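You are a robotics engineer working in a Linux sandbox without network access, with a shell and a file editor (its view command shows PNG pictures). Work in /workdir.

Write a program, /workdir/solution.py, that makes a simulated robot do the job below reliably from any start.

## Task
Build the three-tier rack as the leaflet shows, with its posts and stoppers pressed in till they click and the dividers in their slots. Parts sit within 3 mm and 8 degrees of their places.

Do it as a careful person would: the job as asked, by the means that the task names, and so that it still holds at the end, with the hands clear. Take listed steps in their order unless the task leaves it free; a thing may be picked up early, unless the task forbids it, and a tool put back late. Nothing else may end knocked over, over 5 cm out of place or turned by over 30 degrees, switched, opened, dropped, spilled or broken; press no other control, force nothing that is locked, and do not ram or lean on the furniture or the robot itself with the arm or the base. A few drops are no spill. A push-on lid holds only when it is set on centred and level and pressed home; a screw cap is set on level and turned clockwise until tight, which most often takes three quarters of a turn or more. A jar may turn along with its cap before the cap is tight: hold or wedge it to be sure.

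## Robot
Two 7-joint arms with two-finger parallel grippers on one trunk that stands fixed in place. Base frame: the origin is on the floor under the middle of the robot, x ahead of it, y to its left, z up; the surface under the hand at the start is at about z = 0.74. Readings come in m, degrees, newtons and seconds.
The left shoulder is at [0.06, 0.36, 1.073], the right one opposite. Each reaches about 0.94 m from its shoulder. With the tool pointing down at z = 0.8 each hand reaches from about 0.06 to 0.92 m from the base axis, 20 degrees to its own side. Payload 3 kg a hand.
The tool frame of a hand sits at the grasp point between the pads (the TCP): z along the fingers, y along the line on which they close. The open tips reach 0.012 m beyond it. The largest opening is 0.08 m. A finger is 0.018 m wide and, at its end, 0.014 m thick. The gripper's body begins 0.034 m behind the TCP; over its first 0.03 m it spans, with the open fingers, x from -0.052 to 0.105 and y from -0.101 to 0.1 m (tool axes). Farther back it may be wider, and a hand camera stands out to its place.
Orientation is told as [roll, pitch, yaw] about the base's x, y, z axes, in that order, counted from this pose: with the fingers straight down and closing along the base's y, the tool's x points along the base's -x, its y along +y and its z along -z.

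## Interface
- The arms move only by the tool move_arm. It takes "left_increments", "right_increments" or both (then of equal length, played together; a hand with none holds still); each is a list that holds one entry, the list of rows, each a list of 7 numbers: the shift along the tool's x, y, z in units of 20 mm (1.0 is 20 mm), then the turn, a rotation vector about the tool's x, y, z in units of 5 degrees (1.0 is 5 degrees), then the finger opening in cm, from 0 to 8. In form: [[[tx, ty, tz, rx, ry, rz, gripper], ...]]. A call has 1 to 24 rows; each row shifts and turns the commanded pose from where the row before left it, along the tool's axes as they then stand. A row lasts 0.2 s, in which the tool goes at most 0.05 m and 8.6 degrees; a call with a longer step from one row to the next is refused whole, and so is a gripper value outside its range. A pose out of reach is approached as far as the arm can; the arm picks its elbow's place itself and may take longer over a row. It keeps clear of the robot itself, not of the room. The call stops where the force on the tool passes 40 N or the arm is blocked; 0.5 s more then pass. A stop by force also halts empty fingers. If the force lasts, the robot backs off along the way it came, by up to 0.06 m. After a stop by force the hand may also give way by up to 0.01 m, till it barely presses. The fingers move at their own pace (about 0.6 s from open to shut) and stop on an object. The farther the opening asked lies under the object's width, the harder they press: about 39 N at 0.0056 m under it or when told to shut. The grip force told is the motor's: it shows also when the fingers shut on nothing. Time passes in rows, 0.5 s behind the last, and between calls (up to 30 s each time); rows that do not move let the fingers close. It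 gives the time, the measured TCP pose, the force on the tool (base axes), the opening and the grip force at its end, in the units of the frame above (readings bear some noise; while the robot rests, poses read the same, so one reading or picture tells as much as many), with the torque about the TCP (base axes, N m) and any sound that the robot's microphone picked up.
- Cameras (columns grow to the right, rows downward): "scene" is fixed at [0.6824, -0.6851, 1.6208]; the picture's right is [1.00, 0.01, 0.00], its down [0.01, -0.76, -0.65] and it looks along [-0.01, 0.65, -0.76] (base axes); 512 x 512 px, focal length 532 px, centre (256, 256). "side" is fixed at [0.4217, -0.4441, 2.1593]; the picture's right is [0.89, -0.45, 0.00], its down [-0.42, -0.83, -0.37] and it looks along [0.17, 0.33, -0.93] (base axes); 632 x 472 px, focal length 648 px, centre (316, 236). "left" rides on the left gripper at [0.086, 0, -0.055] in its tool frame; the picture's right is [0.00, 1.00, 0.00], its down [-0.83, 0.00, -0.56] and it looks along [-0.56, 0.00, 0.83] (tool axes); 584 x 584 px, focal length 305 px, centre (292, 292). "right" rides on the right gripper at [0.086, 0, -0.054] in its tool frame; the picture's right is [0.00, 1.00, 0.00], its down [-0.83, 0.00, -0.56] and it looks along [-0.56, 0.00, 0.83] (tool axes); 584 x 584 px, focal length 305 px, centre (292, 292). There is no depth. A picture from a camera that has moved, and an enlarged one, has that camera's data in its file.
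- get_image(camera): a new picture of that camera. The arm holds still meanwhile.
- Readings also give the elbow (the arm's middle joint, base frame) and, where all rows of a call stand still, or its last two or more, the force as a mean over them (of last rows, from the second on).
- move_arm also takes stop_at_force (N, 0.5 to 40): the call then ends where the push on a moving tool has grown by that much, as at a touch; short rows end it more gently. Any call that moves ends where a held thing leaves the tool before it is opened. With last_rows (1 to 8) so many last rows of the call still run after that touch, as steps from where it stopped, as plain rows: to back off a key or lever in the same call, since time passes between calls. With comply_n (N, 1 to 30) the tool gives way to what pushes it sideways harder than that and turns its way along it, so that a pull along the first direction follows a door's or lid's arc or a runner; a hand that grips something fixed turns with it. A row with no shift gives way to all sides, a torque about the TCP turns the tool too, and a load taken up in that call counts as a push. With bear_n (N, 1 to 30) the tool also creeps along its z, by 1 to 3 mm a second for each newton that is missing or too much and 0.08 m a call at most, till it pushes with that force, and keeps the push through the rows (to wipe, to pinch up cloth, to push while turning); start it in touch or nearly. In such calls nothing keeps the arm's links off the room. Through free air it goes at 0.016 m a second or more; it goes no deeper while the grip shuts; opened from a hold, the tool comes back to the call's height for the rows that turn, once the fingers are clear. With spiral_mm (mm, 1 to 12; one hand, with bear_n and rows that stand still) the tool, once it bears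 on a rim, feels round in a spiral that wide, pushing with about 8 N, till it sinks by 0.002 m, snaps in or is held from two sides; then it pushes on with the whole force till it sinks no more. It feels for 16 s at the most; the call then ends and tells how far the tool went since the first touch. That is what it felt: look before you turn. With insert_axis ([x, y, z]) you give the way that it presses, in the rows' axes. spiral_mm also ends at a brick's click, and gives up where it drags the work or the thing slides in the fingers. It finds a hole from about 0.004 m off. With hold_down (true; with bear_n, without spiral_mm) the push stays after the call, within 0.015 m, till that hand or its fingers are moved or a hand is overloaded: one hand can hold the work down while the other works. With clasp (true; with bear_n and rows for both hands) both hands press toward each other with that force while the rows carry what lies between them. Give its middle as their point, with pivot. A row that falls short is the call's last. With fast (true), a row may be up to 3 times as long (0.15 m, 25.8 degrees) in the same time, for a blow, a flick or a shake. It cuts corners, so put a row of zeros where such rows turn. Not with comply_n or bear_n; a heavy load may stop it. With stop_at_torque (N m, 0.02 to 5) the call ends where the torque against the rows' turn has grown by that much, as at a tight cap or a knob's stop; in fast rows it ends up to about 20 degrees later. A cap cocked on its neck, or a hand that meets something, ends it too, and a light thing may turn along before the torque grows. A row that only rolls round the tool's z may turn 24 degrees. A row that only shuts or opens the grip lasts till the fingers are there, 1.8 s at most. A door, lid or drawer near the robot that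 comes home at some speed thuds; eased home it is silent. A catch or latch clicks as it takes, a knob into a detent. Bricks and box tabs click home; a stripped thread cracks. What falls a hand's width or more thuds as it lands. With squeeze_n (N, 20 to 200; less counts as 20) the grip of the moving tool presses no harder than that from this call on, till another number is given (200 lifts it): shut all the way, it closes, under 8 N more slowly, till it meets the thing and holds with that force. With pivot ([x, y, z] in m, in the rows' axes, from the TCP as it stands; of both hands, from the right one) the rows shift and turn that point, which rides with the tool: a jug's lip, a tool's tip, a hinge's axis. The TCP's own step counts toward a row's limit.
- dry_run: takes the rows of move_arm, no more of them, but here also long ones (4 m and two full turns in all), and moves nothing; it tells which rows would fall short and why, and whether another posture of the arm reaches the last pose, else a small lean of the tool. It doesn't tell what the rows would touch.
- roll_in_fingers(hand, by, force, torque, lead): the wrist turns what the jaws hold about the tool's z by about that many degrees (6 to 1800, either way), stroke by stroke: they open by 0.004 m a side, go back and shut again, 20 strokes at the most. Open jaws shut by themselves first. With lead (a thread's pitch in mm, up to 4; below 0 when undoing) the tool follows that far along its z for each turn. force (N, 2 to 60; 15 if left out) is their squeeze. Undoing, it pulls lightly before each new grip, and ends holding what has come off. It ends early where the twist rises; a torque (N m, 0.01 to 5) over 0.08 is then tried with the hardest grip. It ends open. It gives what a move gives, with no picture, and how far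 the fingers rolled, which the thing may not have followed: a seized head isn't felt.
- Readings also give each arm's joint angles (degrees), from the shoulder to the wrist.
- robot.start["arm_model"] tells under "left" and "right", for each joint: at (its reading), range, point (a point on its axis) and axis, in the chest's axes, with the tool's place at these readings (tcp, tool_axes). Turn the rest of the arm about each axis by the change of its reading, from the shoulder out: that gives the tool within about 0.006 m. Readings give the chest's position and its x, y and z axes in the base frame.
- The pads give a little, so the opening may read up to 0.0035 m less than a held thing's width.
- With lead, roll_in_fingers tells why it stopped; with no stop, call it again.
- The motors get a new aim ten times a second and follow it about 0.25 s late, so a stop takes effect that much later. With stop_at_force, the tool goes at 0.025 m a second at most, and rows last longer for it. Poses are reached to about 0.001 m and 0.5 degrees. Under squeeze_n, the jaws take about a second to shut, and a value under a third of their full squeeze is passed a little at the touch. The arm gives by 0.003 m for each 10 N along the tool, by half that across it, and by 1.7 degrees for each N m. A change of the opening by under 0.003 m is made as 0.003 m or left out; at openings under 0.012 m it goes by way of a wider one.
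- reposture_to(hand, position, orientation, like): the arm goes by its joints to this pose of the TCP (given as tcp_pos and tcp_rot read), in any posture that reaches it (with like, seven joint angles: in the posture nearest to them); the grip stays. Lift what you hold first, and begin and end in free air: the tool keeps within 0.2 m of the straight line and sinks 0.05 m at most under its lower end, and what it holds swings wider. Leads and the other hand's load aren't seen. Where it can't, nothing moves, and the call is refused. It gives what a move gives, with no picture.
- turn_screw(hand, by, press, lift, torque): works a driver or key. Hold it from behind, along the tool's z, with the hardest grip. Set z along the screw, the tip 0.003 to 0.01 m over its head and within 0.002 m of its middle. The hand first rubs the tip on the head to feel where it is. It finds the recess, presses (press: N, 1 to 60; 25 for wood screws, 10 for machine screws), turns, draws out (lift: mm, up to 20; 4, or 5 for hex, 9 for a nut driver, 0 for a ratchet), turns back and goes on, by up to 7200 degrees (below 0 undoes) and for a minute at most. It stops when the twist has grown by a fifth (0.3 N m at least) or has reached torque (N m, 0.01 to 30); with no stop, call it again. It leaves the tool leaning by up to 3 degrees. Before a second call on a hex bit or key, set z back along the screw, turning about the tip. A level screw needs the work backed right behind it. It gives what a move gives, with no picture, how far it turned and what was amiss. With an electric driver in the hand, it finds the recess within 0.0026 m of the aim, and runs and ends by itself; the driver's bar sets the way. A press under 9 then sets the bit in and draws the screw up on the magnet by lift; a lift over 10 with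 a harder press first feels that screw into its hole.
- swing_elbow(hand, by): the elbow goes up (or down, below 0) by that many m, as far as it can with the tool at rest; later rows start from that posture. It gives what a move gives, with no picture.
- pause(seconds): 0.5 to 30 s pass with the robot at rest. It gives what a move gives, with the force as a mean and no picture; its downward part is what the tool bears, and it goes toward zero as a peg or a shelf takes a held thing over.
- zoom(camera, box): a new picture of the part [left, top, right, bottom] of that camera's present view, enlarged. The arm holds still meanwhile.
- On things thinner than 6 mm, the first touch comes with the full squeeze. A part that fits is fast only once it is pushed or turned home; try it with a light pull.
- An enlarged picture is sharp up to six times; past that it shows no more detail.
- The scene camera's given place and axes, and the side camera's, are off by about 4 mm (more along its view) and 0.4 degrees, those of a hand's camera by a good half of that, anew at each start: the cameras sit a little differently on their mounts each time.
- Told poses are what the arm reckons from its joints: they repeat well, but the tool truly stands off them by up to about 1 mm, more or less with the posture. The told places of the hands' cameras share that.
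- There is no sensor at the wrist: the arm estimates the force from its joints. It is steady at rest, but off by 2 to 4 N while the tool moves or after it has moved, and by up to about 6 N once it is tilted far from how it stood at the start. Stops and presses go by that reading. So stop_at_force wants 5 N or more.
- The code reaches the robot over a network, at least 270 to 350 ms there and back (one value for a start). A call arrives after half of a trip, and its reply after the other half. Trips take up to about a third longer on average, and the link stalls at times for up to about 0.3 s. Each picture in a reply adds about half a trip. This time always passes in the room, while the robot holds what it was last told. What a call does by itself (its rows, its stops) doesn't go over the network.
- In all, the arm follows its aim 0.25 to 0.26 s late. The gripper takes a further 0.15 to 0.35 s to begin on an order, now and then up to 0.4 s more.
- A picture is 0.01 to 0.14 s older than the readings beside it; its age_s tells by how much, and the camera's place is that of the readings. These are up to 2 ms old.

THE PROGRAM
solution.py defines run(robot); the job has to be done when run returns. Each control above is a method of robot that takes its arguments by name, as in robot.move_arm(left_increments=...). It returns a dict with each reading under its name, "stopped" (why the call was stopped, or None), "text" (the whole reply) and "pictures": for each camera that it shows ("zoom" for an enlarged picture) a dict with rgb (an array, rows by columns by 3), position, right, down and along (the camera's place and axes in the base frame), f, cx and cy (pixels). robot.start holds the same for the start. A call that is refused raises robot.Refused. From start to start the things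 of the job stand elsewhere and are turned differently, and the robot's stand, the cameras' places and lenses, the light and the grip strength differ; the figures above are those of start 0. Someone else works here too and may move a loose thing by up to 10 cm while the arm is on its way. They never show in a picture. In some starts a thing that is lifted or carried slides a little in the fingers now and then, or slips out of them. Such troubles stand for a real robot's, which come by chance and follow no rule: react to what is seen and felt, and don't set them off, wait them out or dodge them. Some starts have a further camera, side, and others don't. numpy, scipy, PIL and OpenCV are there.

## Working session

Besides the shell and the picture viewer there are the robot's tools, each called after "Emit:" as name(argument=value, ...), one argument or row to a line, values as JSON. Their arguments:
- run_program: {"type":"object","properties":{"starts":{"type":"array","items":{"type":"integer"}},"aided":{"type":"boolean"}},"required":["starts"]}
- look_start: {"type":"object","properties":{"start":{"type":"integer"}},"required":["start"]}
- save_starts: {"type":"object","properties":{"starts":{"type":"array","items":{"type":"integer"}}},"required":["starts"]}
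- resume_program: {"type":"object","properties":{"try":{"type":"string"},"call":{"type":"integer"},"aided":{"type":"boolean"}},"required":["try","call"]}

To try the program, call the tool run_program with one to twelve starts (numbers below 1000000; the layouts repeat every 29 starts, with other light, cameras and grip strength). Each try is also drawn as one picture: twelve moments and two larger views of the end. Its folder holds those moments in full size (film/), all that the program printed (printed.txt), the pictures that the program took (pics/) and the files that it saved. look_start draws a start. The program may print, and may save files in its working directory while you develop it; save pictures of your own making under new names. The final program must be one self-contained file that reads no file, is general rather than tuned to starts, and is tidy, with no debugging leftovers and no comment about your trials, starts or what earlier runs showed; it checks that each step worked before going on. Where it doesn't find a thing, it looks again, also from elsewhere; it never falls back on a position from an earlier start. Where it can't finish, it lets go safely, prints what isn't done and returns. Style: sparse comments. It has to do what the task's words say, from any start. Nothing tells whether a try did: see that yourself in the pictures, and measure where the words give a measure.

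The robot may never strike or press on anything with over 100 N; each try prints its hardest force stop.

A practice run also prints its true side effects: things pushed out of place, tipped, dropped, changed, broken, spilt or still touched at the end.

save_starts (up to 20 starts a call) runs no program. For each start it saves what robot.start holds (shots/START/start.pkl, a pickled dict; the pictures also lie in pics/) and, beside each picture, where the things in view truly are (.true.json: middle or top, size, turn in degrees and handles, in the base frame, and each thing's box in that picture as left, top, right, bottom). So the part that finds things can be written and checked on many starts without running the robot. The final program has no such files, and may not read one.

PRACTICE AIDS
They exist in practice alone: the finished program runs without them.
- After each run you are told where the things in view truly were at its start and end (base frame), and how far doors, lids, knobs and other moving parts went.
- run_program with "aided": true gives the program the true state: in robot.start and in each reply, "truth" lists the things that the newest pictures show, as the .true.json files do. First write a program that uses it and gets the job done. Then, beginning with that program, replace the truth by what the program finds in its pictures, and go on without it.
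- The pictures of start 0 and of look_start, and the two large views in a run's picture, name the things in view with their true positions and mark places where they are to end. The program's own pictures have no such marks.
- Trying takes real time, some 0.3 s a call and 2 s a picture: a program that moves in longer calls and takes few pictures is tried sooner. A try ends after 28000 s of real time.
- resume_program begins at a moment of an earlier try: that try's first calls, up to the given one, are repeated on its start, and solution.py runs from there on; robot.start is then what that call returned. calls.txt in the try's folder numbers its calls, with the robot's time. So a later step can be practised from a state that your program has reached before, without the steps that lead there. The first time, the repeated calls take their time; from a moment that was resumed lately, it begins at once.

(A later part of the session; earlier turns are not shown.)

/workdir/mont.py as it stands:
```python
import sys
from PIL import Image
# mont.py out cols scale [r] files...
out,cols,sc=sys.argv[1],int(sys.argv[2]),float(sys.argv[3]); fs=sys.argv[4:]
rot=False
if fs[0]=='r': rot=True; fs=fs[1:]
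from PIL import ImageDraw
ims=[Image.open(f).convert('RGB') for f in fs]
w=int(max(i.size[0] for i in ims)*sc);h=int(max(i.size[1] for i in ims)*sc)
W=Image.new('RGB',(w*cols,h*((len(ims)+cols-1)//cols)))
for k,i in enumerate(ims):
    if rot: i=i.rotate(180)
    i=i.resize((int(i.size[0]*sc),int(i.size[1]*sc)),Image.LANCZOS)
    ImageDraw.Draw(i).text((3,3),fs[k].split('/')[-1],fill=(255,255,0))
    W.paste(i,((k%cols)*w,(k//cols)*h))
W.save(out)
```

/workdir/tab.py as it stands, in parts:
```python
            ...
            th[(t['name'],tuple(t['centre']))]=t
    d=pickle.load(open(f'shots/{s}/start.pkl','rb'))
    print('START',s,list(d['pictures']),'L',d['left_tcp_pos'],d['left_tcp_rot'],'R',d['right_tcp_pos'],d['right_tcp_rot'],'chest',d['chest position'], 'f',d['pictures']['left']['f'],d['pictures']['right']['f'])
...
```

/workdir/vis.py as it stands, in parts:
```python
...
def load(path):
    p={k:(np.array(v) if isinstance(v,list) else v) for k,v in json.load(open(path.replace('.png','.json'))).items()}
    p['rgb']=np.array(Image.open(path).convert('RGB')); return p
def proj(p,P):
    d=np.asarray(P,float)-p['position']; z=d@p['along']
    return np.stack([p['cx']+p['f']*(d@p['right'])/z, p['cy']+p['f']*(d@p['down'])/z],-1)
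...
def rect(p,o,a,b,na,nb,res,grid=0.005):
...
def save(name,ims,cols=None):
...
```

```bash
cd /workdir; cut -c1-420 runs/006_start23/printed.txt;  ls runs/006_start23/pics | grep png | tr '\n' ' '
```

```text
a t 1.7 [0.6273, -0.2398, 0.8497] [0.0, 0.0, 0.1] F [-0.7, 1.6, -0.3] T [-0.13, -0.14, 0.0] w 0.0199 0.1 None []
p t 3.7 [0.6271, -0.2398, 0.8497] [0.0, -0.1, 0.1] F [-0.9, 1.5, -0.4] T [-0.13, -0.17, 0.0] w 0.0199 0.0 None []
z t 4.7 [0.6271, -0.2397, 0.8497] [0.0, -0.1, 0.1] F [-0.8, 1.5, -0.3] T [-0.13, -0.17, 0.0] w 0.0199 0.0 None []
z t 5.8 [0.6271, -0.2398, 0.8497] [0.0, -0.1, 0.1] F [-0.6, 1.4, -0.2] T [-0.11, -0.14, 0.01] w 0.0199 0.0 None []
+y.2 t 6.9 [0.6271, -0.2398, 0.8497] [0.0, -0.1, 0.1] F [-0.7, 1.2, -0.3] T [-0.09, -0.14, 0.01] w 0.0199 0.1 None []
+y.2 t 8.0 [0.6271, -0.2398, 0.8497] [0.0, -0.1, 0.1] F [-0.8, 1.2, -0.3] T [-0.1, -0.17, 0.01] w 0.0199 0.0 None []
+y.2 t 9.1 [0.6264, -0.2388, 0.8497] [0.0, -0.1, 0.1] F [-1.2, 0.5, -0.5] T [-0.02, -0.21, 0.0] w 0.0199 0.0 None []
+y.2 t 10.1 [0.6264, -0.2389, 0.8497] [0.0, -0.1, 0.1] F [-1.2, 0.4, -0.3] T [-0.02, -0.2, 0.0] w 0.0199 0.1 None []
-y.2 t 11.1 [0.6264, -0.2389, 0.8497] [0.0, -0.1, 0.1] F [-1.0, 0.5, -0.5] T [-0.04, -0.18, 0.01] w 0.0199 0.0 None []
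-y.2 t 12.1 [0.6264, -0.2389, 0.8497] [0.0, -0.1, 0.1] F [-1.2, 0.6, -0.4] T [-0.05, -0.21, 0.01] w 0.0199 0.1 None []
-y.2 t 13.2 [0.627, -0.2398, 0.8496] [0.0, -0.1, 0.0] F [-1.4, 0.8, -0.7] T [-0.08, -0.21, -0.02] w 0.0199 0.1 None []
-y.2 t 14.2 [0.627, -0.2397, 0.8496] [0.0, -0.1, 0.1] F [-1.5, 0.7, -0.8] T [-0.07, -0.21, -0.03] w 0.0199 0.1 None []
rz.2 t 15.2 [0.627, -0.2397, 0.8496] [0.0, -0.1, 0.1] F [-1.3, 0.8, -0.8] T [-0.08, -0.2, -0.02] w 0.0199 0.1 None []
rz.2 t 16.2 [0.627, -0.2397, 0.8496] [0.0, -0.1, -0.4] F [-1.7, 0.6, -0.5] T [-0.1, -0.2, -0.01] w 0.0199 0.2 None []
rz.2 t 17.3 [0.627, -0.2397, 0.8496] [0.0, -0.1, -0.4] F [-1.5, 0.8, -0.5] T [-0.11, -0.19, 0.0] w 0.0199 0.1 None []
fix t 18.3 [0.627, -0.2397, 0.8496] [0.0, -0.1, -0.4] F [-1.6, 0.5, -0.7] T [-0.09, -0.2, 0.0] w 0.0199 0.1 None []
fix t 19.3 [0.6276, -0.2405, 0.8507] [0.0, -0.1, 0.1] F [-1.0, 1.5, -1.4] T [-0.18, -0.12, 0.0] w 0.0199 0.1 None []
down t 20.9 [0.6259, -0.2395, 0.7811] [-0.1, 0.2, 0.1] F [0.0, 1.4, -0.3] T [-0.16, -0.03, 0.11] w 0.0199 0.1 None []
close t 22.4 [0.6257, -0.2396, 0.7804] [-0.1, 0.3, 0.0] F [-0.7, 1.1, -0.3] T [-0.12, -0.08, 0.1] w 0.004 30.1 None []
up t 24.0 [0.6266, -0.2407, 0.8505] [-0.1, 0.3, 0.0] F [-0.8, 0.9, -0.7] T [-0.08, -0.16, 0.08] w 0.004 29.8 None []
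over t 26.9 [0.7453, -0.08, 0.8509] [-0.1, 0.1, 0.0] F [-1.6, -0.1, -1.5] T [0.12, -0.27, -0.07] w 0.004 30.1 None []
over t 27.9 [0.7456, -0.0793, 0.8248] [0.2, -0.2, 0.0] F [-0.6, 2.6, -0.3] T [-0.23, -0.13, 0.02] w 0.004 30.1 None []
over t 28.9 [0.7447, -0.08, 0.8244] [0.2, -0.1, 0.0] F [0.0, 1.4, -0.6] T [-0.08, -0.07, 0.05] w 0.004 30.3 None []
STOP stopped in row 10 (right hand): the force on the tool changed by as much as was asked; the commanded pose now lies on the row's line, as far along as the tool got
ins t 32.9 [0.7444, -0.0799, 0.7841] [0.2, 0.1, 0.1] F [-0.9, 1.0, -1.2] T [-0.07, -0.18, 0.06] w 0.004 30.0 stopped in row 10 (right hand): the force on the tool changed by as much as was asked; the commanded pose now lies on the row's line, as far along as the tool got ["stopped in row 10 (right hand): the force on the tool changed by as much as was asked; the commanded pose now lies on the row's line, as far along
p t 34.2 [0.7445, -0.0799, 0.7841] [0.2, 0.1, 0.1] F [-0.8, 0.7, -1.4] T [-0.06, -0.17, 0.05] w 0.004 29.7 None []
open t 35.9 [0.7446, -0.0799, 0.7841] [-0.1, 0.5, 0.1] F [-1.4, 1.5, -1.9] T [-0.14, -0.24, 0.05] w 0.0199 0.0 None []
up t 37.4 [0.7437, -0.0806, 0.8993] [0.0, 0.3, 0.1] F [-0.5, 1.7, -1.5] T [-0.08, -0.21, 0.13] w 0.0199 0.0 None []
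[{'name': 'lavender rack tray', 'centre': [0.746, -0.05, 0.769], 'size': [0.219, 0.159, 0.04], 'yaw': -90.0, 'tilt': 0, 'foot_top_z': [0.749, 0.789]}, {'name': 'yellow divider', 'centre': [0.746, -0.08, 0.773], 'size': [0.004, 0.119, 0.04], 'yaw': -90.0, 'tilt': 0, 'foot_top_z': [0.753, 0.793]}, {'name': 'yellow divider', 'centre': [0.627, -0.292, 0.769], 'size': [0.004, 0.119, 0.04], 'yaw': -90.0, 'tilt': 0, 'foot_t
down t 46.1 [0.5901, 0.1486, 0.8199] [-0.1, 0.0, -0.2] F [0.2, 1.4, 1.5] T [0.01, -0.14, 0.04] w 0.0325 0.0 None []
close t 47.5 [0.5901, 0.1488, 0.8201] [-0.1, 0.0, -0.2] F [0.2, 1.5, 1.4] T [0.0, -0.16, 0.04] w 0.0181 30.2 None []
up t 49.5 [0.589, 0.1485, 0.9305] [-0.1, 0.0, -0.2] F [1.8, 0.9, 1.0] T [0.09, -0.19, -0.23] w 0.0181 30.2 None []
over t 54.0 [0.6762, 0.0497, 0.8648] [-0.1, -0.4, -0.2] F [-0.7, 1.1, 0.6] T [0.07, -0.2, -0.14] w 0.0181 30.1 None []
over t 55.1 [0.6752, 0.0491, 0.8643] [0.1, 0.3, -0.2] F [0.6, 0.9, 1.3] T [0.07, -0.15, -0.11] w 0.0181 30.5 None []
dn t 57.6 [0.6754, 0.0492, 0.8624] [0.1, 0.3, -0.2] F [-0.5, 0.1, 2.0] T [0.09, -0.24, 0.1] w 0.0181 30.6 None []
dn t 59.0 [0.6754, 0.0492, 0.8599] [0.1, 0.3, -0.2] F [0.5, -0.4, 3.4] T [0.12, 0.05, 0.06] w 0.0181 30.1 None []
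dn t 60.4 [0.6754, 0.0492, 0.8584] [0.1, 0.3, -0.2] F [0.5, -0.4, 3.2] T [0.16, -0.05, 0.02] w 0.0181 29.8 None []
dn t 61.9 [0.6753, 0.0492, 0.8564] [0.1, 0.3, -0.2] F [1.6, 0.1, 2.1] T [0.16, -0.08, -0.01] w 0.0181 30.2 None []
dn t 63.3 [0.6753, 0.0492, 0.8543] [0.1, 0.3, -0.2] F [0.2, 0.8, 2.1] T [0.05, -0.3, 0.14] w 0.0181 29.9 None []
dn t 64.8 [0.6752, 0.0492, 0.8524] [0.1, 0.3, -0.2] F [1.7, 0.2, 3.6] T [0.15, -0.06, 0.09] w 0.0181 30.1 None []
dn t 66.2 [0.6754, 0.0491, 0.8504] [0.1, 0.3, -0.2] F [3.2, 0.7, 2.6] T [-0.02, 0.33, 0.16] w 0.0181 30.1 None []
dn t 67.7 [0.6753, 0.0492, 0.8484] [0.1, 0.3, -0.2] F [1.4, 1.4, 3.1] T [0.08, 0.13, 0.12] w 0.0181 30.4 None []
dn t 69.1 [0.6753, 0.049, 0.8464] [0.1, 0.3, -0.2] F [1.5, 1.2, 1.9] T [0.09, -0.02, 0.12] w 0.0181 29.8 None []
dn t 70.5 [0.6754, 0.049, 0.8455] [0.1, 0.3, -0.2] F [1.4, 0.7, 3.9] T [0.05, -0.07, 0.32] w 0.0181 29.7 None []
dn t 72.0 [0.6757, 0.0488, 0.8454] [0.1, 0.3, -0.2] F [0.8, 1.0, 7.8] T [0.07, -0.04, 0.32] w 0.0181 30.4 None []
dn t 73.4 [0.6763, 0.0487, 0.8453] [0.2, 0.4, -0.2] F [-1.3, 2.0, 11.4] T [0.13, 0.03, 0.26] w 0.0181 30.0 None []
dn t 74.8 [0.6767, 0.0486, 0.8452] [0.2, 0.4, -0.2] F [-2.7, 2.5, 14.8] T [0.17, 0.1, 0.25] w 0.0181 30.0 None []
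dn t 76.3 [0.6766, 0.0486, 0.8451] [0.1, 0.1, -0.2] F [-1.0, 1.7, 15.9] T [0.23, 0.07, 0.2] w 0.0181 30.3 None []
dn t 77.7 [0.676, 0.0488, 0.8441] [0.0, -0.1, -0.2] F [-2.9, 3.5, 17.9] T [0.01, -0.25, 0.22] w 0.0181 30.8 None ['heard: snap']
dn t 79.2 [0.6768, 0.0482, 0.844] [-0.1, -0.2, -0.2] F [-3.0, 4.8, 21.8] T [-0.25, -0.19, 0.1] w 0.0181 29.7 None []
open t 82.4 [0.6765, 0.0484, 0.8439] [-0.1, -0.2, -0.2] F [1.2, 0.8, -1.1] T [0.04, -0.02, -0.06] w 0.0319 0.0 None []
up t 83.8 [0.6757, 0.0489, 0.9185] [0.1, 0.4, -0.2] F [1.3, 2.4, 0.8] T [-0.06, -0.02, -0.04] w 0.0319 0.0 None []
[{'name': 'lavender rack tray', 'centre': [0.746, -0.05, 0.769], 'size': [0.219, 0.159, 0.04], 'yaw': -90.0, 'tilt': 0, 'foot_top_z': [0.749, 0.789]}, {'name': 'white rack post', 'centre': [0.59, 0.305, 0.796], 'size': [0.018, 0.018, 0.091], 'yaw': 180.0, 'tilt': 0, 'foot_top_z': [0.751, 0.842]}, {'name': 'white rack post', 'centre': [0.59, 0.253, 0.796], 'size': [0.018, 0.018, 0.091], 'yaw': 180.0, 'tilt': 0, 'foot_
000_left.png 000_right.png 000_scene.png 000_side.png 025_right.png 026_zoom.png 031_right.png 032_zoom.png 036_right.png 039_right.png 048_left.png 049_zoom.png 050_zoom.png 055_left.png 056_zoom.png 077_left.png 078_zoom.png 082_left.png 
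```

```bash
cd /workdir; ls -l --time-style=full-iso runs/006_start23/pics/*.png | awk '{print $7,$9}' | head -20; P=runs/006_start23/pics; python3 mont.py pics/a.png 4 0.85 r $P/025_right.png $P/031_right.png $P/032_zoom.png $P/039_right.png $P/048_left.png $P/049_zoom.png $P/050_zoom.png $P/055_left.png $P/056_zoom.png $P/077_left.png $P/078_zoom.png $P/082_left.png
```

```text
00:00:00.000000000 runs/006_start23/pics/000_left.png
00:00:00.000000000 runs/006_start23/pics/000_right.png
00:00:00.000000000 runs/006_start23/pics/000_scene.png
00:00:00.000000000 runs/006_start23/pics/000_side.png
00:00:00.000000000 runs/006_start23/pics/025_right.png
00:00:00.000000000 runs/006_start23/pics/026_zoom.png
00:00:00.000000000 runs/006_start23/pics/031_right.png
00:00:00.000000000 runs/006_start23/pics/032_zoom.png
00:00:00.000000000 runs/006_start23/pics/036_right.png
00:00:00.000000000 runs/006_start23/pics/039_right.png
00:00:00.000000000 runs/006_start23/pics/048_left.png
00:00:00.000000000 runs/006_start23/pics/049_zoom.png
00:00:00.000000000 runs/006_start23/pics/050_zoom.png
00:00:00.000000000 runs/006_start23/pics/055_left.png
00:00:00.000000000 runs/006_start23/pics/056_zoom.png
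00:00:00.000000000 runs/006_start23/pics/077_left.png
00:00:00.000000000 runs/006_start23/pics/078_zoom.png
00:00:00.000000000 runs/006_start23/pics/082_left.png
```

View /workdir/pics/a.png

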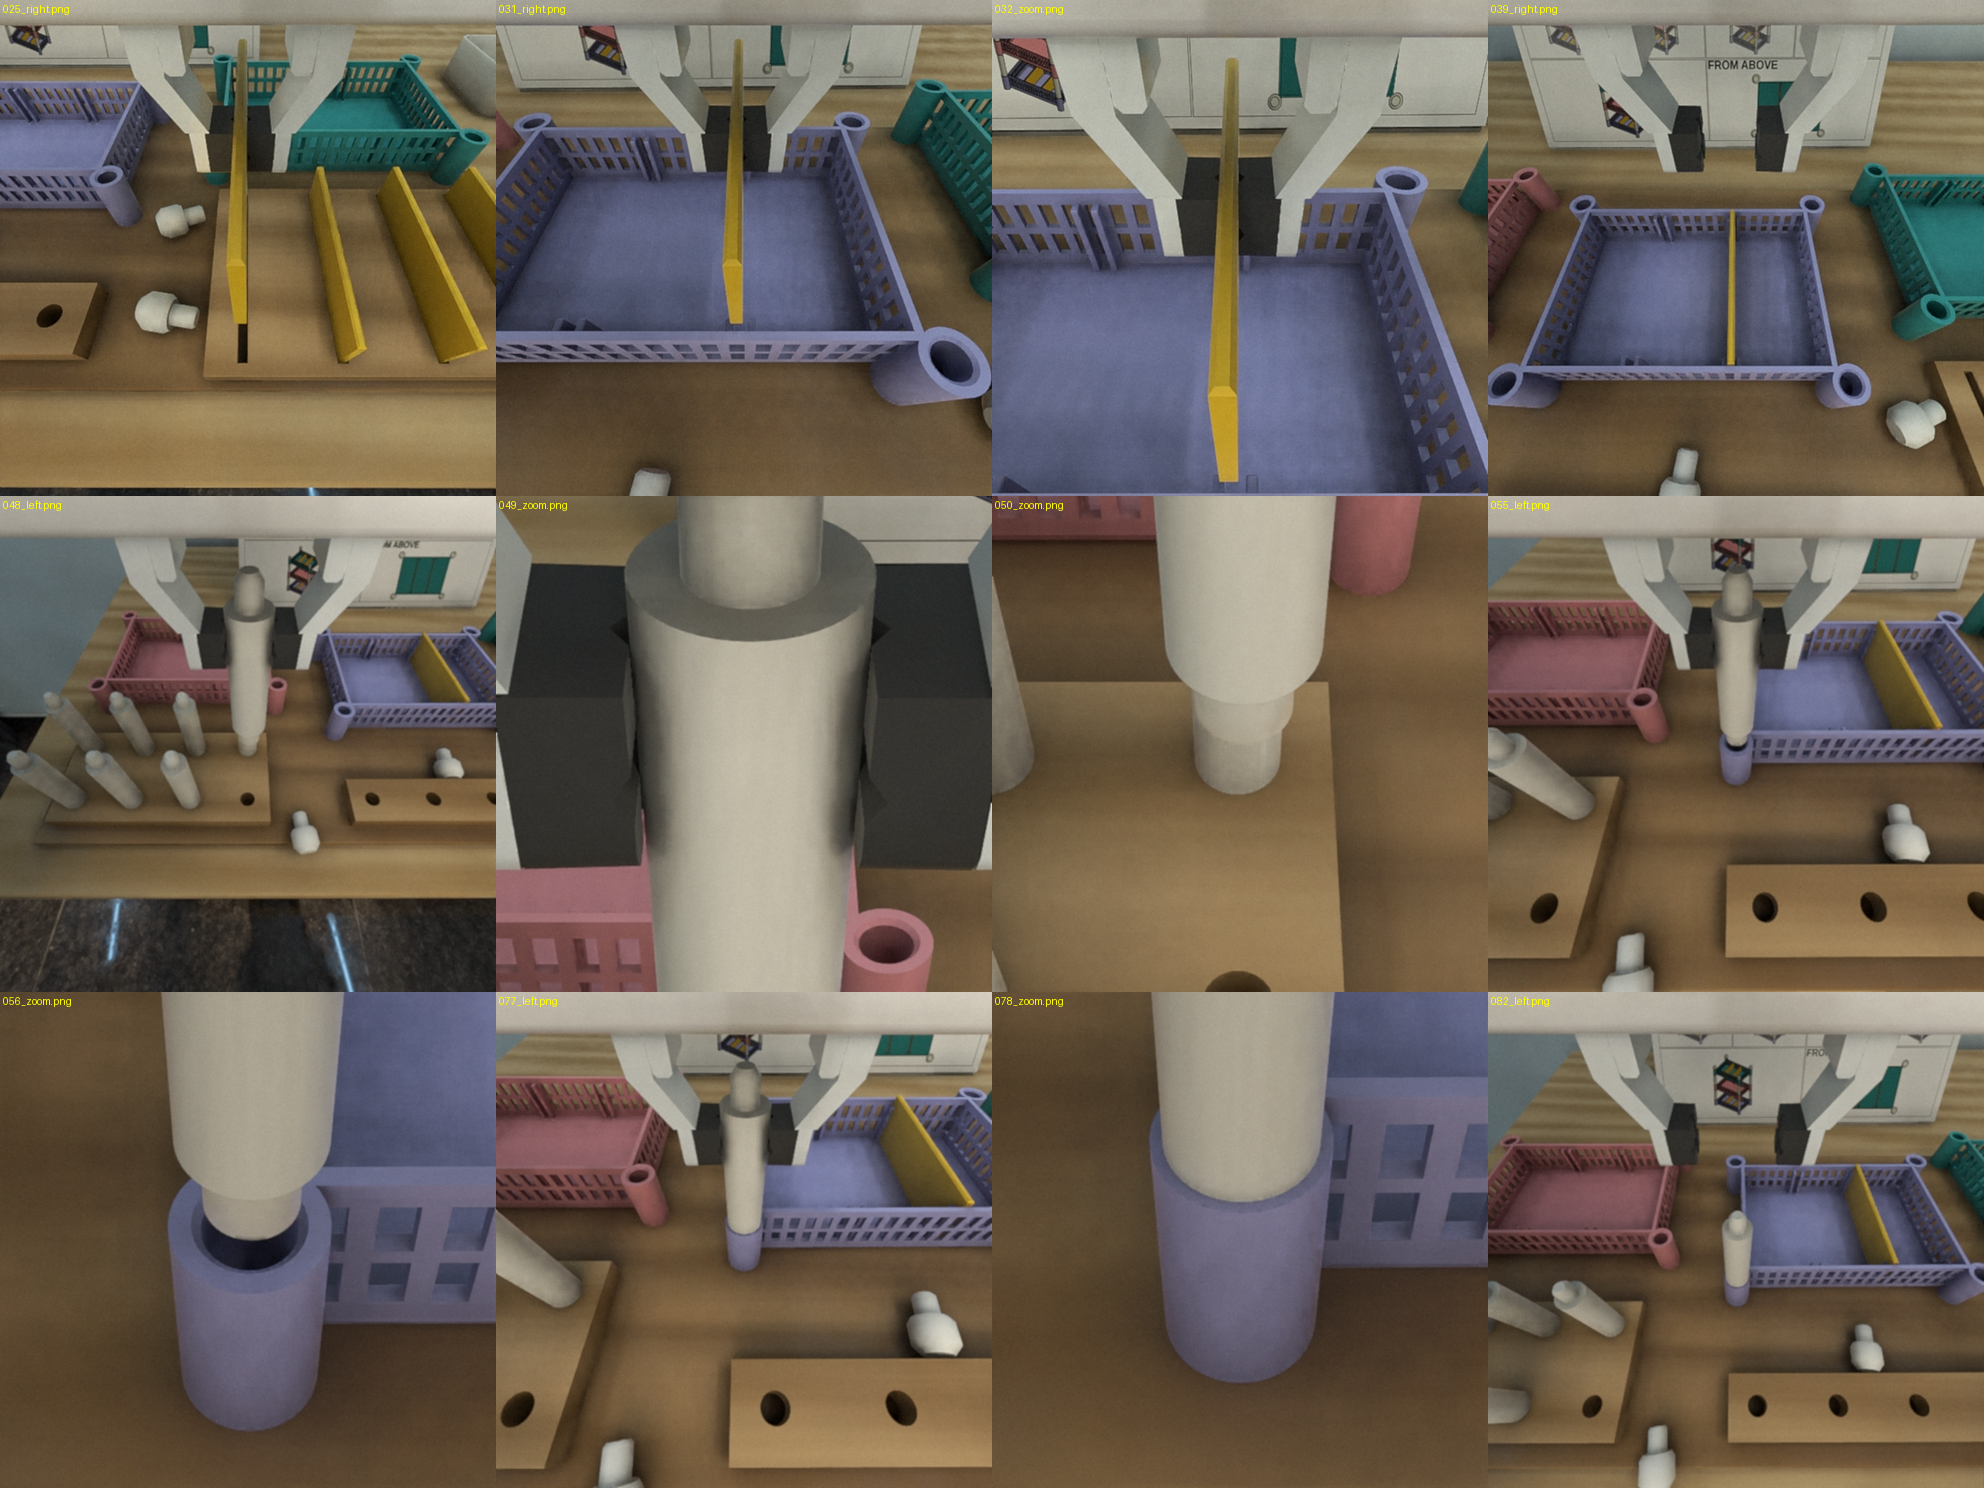

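```bash
cd /workdir; cat > t1.py <<'E'
from vis import *
import pickle
ims=[]
for s in range(29):
    d=pickle.load(open(f'shots/{s}/start.pkl','rb'))
    a=rect(d['pictures']['right'],[0.76,-0.22,0.76],[0,-1,0],[-1,0,0],200,190,0.0028,0)
    b=rect(d['pictures']['left'],[0.76,0.2,0.76],[0,-1,0],[-1,0,0],200,190,0.0028,0)
    im=np.hstack([b,a]); cv2.putText(im,str(s),(2,14),0,0.5,(255,255,0)); ims.append(im)
save('pics/a.png',ims,5)
E
python3 t1.py
```

```text
(no output)
```

View /workdir/pics/a.png

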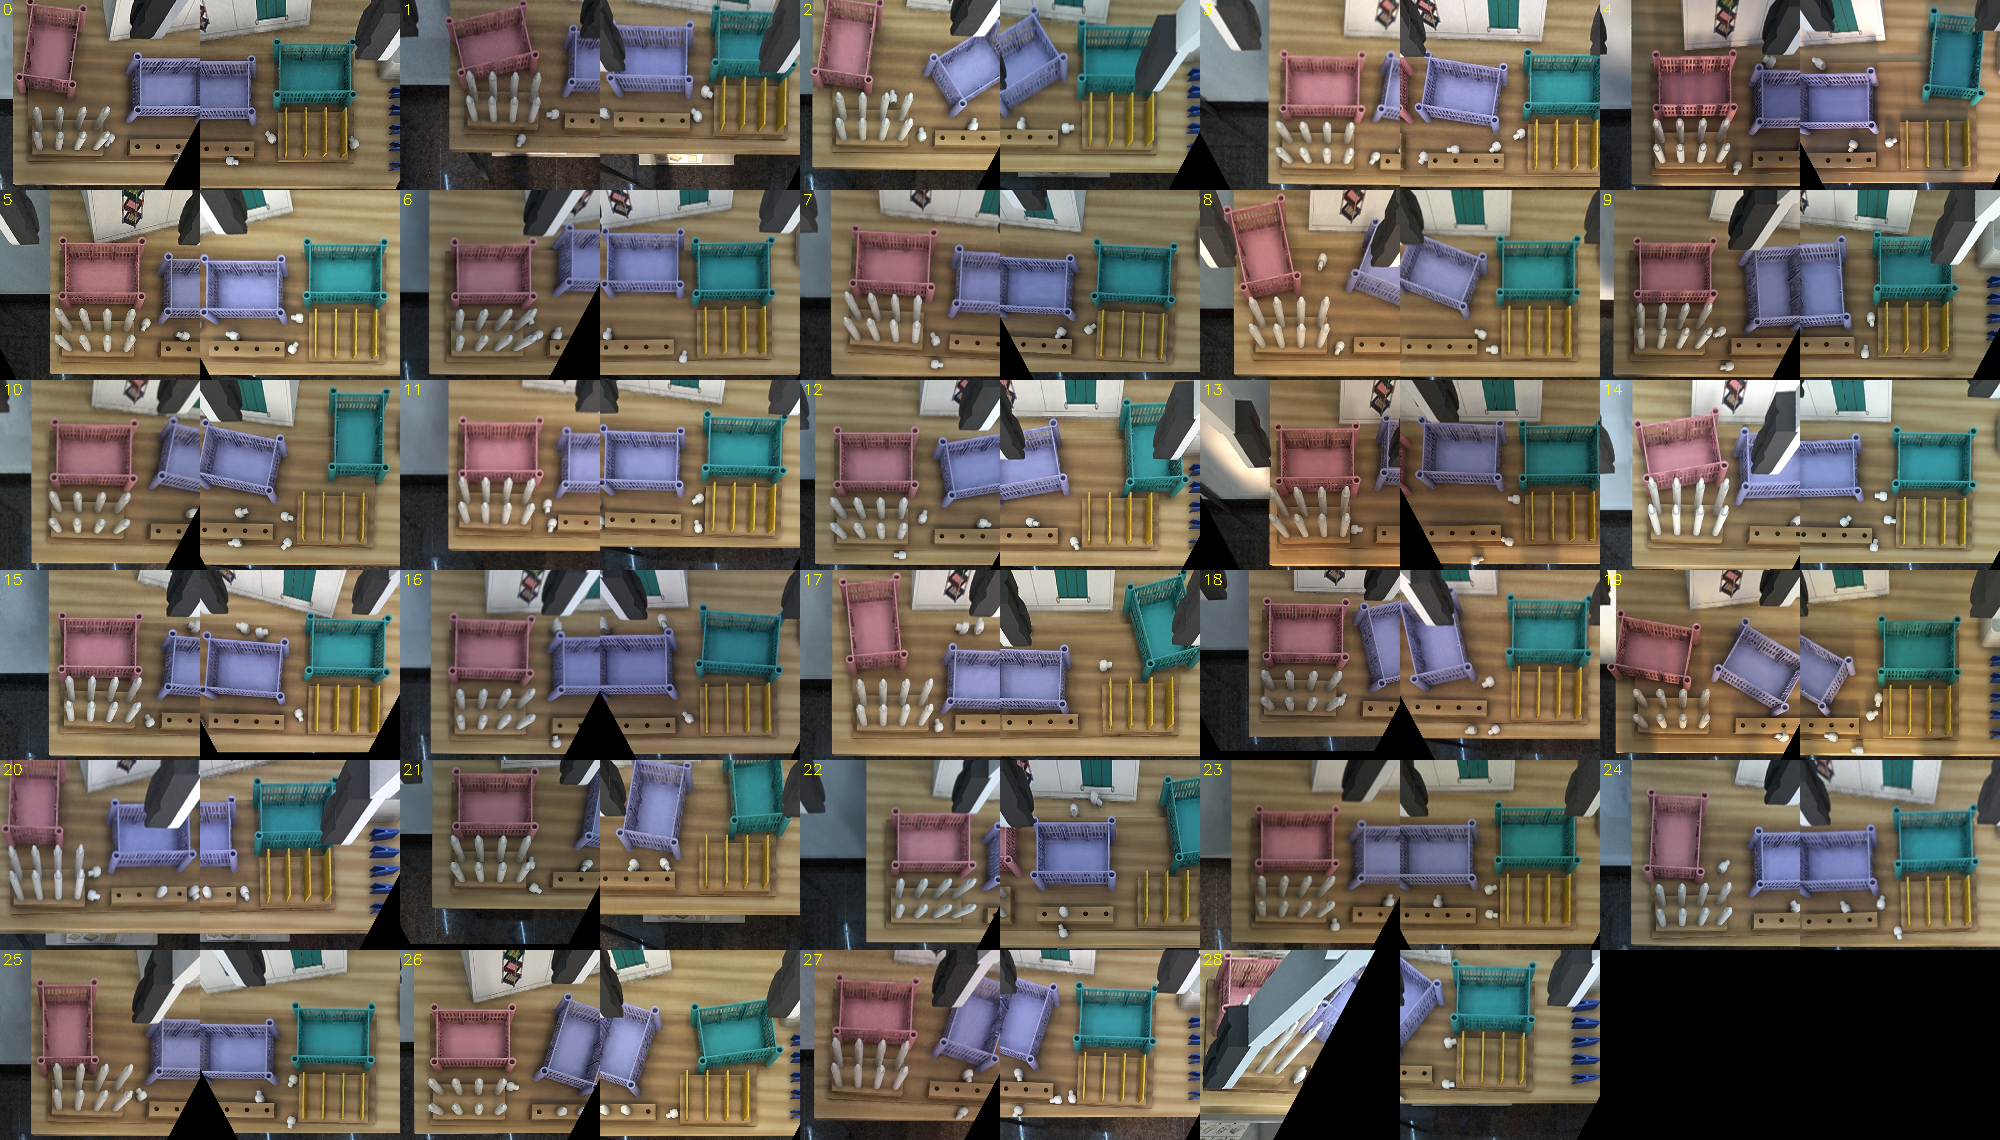

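```bash
cd /workdir; cat > probe5.py <<'E'
import numpy as np
from scipy.spatial.transform import Rotation
DOWN=np.diag([-1.,1.,-1.])
def frame(q):
    T=np.eye(4); T[:3,:3]=Rotation.from_euler('ZXY',q[3:],degrees=True).as_matrix()@DOWN; T[:3,3]=q[:3]; return T
def stretch(q,sh):
    T=frame(q); z=T[:3,2]; d=sh-(T[:3,3]-0.207*z); h=d@z
    return np.hypot(np.linalg.norm(d-h*z)-0.088,h)
def rows(qs,g):
    out=[]
    for a,b in zip(qs,qs[1:]):
        D=np.linalg.inv(frame(a))@frame(b)
        out.append([*(D[:3,3]/0.02),*(Rotation.from_matrix(D[:3,:3]).as_rotvec(degrees=True)/5),g])
    return np.array(out).tolist()
def lerp(a,b,n): return [a+(b-a)*k/n for k in range(n+1)]
def steps(a,b): return max(1,int(np.ceil(max(np.linalg.norm(a[:3]-b[:3])/0.045,np.linalg.norm(a[3:]-b[3:])/8.2))))
def run(robot):
    st=robot.start; q={}; SH={'left':np.array([.06,.36,1.073]),'right':np.array([.06,-.36,1.073])}
    for s in SH: q[s]=np.array([*st[s+'_tcp_pos'],0,0,0.])
    def both(t):
        n=max(steps(q[s],t[s]) for s in t); R={s:rows(lerp(q[s],t[s],n),8) for s in t}
        for i in range(0,n,24): o=robot.move_arm(**{s+'_increments':[R[s][i:i+24]] for s in t})
        q.update(t); print(o['stopped'],[(np.round(t[s],3),o[s+'_tcp_pos'],o[s+'_joint angles']) for s in t])
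        for s in t: robot.get_image(camera=s)
    def aim(s,P,yaw,pitch,dist):
        a=np.array([0,0,0,yaw,0,pitch],float); R=frame(a)[:3,:3]
        a[:3]=np.array(P)-R@(np.array([.086,0,-.055])+dist*np.array([-.37,0,.93]))
        a[2]=max(a[2],0.94)
        while stretch(a,SH[s])>0.685: a[:2]-=0.005*(a[:2]-SH[s][:2])/np.linalg.norm(a[:2]-SH[s][:2])
        return a
    tr={t['name'].split()[0]:np.array(t['centre']) for t in st['truth'] if 'tray' in t['name']}
    both({'left':np.array([.56,.2,1.1,0,0,0]),'right':np.array([.56,-.26,1.1,0,0,0])})
    P={'left':tr['pink'],'right':tr['teal']}; sg={'left':-1,'right':1}
    for yaw,pitch,dist,back in((0,-15,.26,0.04),(90,0,.27,0.04),(170,25,.27,0.04)):
        both({s:aim(s,P[s]-[back,0,0],sg[s]*yaw,pitch,dist) for s in P})
    both({'left':np.array([.45,.45,1.1,-90,0,0]),'right':aim('right',tr['lavender'],170,25,.33)})
    if abs(st['left_tcp_pos'][0]-0.5693)<1e-3:
        both({'left':np.array([.5,.4,1.05,0,0,0]),'right':np.array([.45,-.5,1.1,0,0,0])})
        first=True
        for z,yaw,pitch in((.85,-25,0),(.85,-25,-30),(.85,-25,-45),(1.01,-25,-45),(1.01,-25,-70),(1.01,-25,-90),(1.01,-70,-90),(1.01,-205,60),(1.01,-205,90),(.77,-205,45),(.77,40,45)):
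            res=[]
            for lim in(.66,.69,.70,.71,.716):
                a=np.array([.5,.2,z,yaw,0,pitch]); d=np.array([np.cos(-.45),np.sin(-.45)]); a[:2]=SH['left'][:2]+d*.5
                while stretch(a,SH['left'])<lim: a[:2]+=0.001*d
                o=robot.dry_run(left_increments=[rows(lerp(q['left'],a,8),8)])
                if first: print(o); first=False
                res.append((lim,round(np.linalg.norm(a[:2]-SH['left'][:2]),3),o['text'][:200]))
            print(z,yaw,pitch); [print('   ',r) for r in res]
E
cp probe5.py solution.py
cat > t1.py <<'E'
from vis import *
import pickle,glob
pts={}
for s in range(29):
    d=pickle.load(open(f'shots/{s}/start.pkl','rb'))
    for c in('left','right'):
        p=d['pictures'][c]; im=cv2.GaussianBlur(p['rgb'],(0,0),0.7).astype(float)
        def add(k,P):
            uv=proj(p,P)
            for u,v in uv.reshape(-1,2):
                if 5<u<579 and 5<v<360: pts.setdefault(k,[]).append(im[int(v),int(u)])
        for t in json.load(open(f'shots/{s}/pics/000_{c}.true.json'))['things']:
            C=np.array(t['centre']);n=t['name']
            if 'tray' in n: add(n.split()[0],C+np.c_[np.random.uniform(-.04,.04,(25,2)),np.full(25,.015)])
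            elif 'post' in n: add('white',C+np.c_[np.zeros((5,2)),np.linspace(-.02,.03,5)])
            elif 'stopper' in n: add('white',C)
            elif 'divider' in n:
                add('yellow',C+np.c_[np.linspace(-.04,.04,5),np.zeros(5),np.full(5,.015)])
                add('wood',C+np.c_[np.linspace(-.12,-.07,8),np.zeros(8),np.full(8,-.02)])
        pts.setdefault('palm',[]).append(im[560:580,200:400].mean((0,1)))
W=np.zeros((900,900,3),np.uint8)
col={'lavender':(170,170,255),'pink':(255,120,160),'teal':(0,200,180),'white':(255,255,255),'yellow':(255,230,0),'wood':(160,100,40),'palm':(255,0,0)}
for k in np.arange(-2,2.01,.2):
    x=int(450+k*250);cv2.line(W,(x,0),(x,900),(50,50,50));cv2.line(W,(0,x),(900,x),(50,50,50));cv2.putText(W,f'{k:.1f}',(x,890),0,.4,(255,255,255));cv2.putText(W,f'{-k:.1f}',(2,x),0,.4,(255,255,255))
for k,v in pts.items():
    v=np.array(v)+4
    for r,g,b in v: cv2.circle(W,(int(450+250*np.log(r/g)),int(450-250*np.log(b/g))),1 if k!='palm' else 2,col[k],-1)
    print(k,np.percentile(v.mean(1),[1,10,50,90,99]).round())
save('pics/a.png',[W])
E
python3 t1.py
```

```text
lavender [ 66. 104. 143. 173. 187.]
pink [ 60.  93. 131. 154. 164.]
white [ 94. 121. 165. 204. 241.]
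palm [125. 154. 200. 240. 256.]
teal [ 57.  82. 108. 127. 134.]
yellow [ 66.  80. 122. 156. 172.]
wood [ 31.  49. 124. 150. 167.]
```

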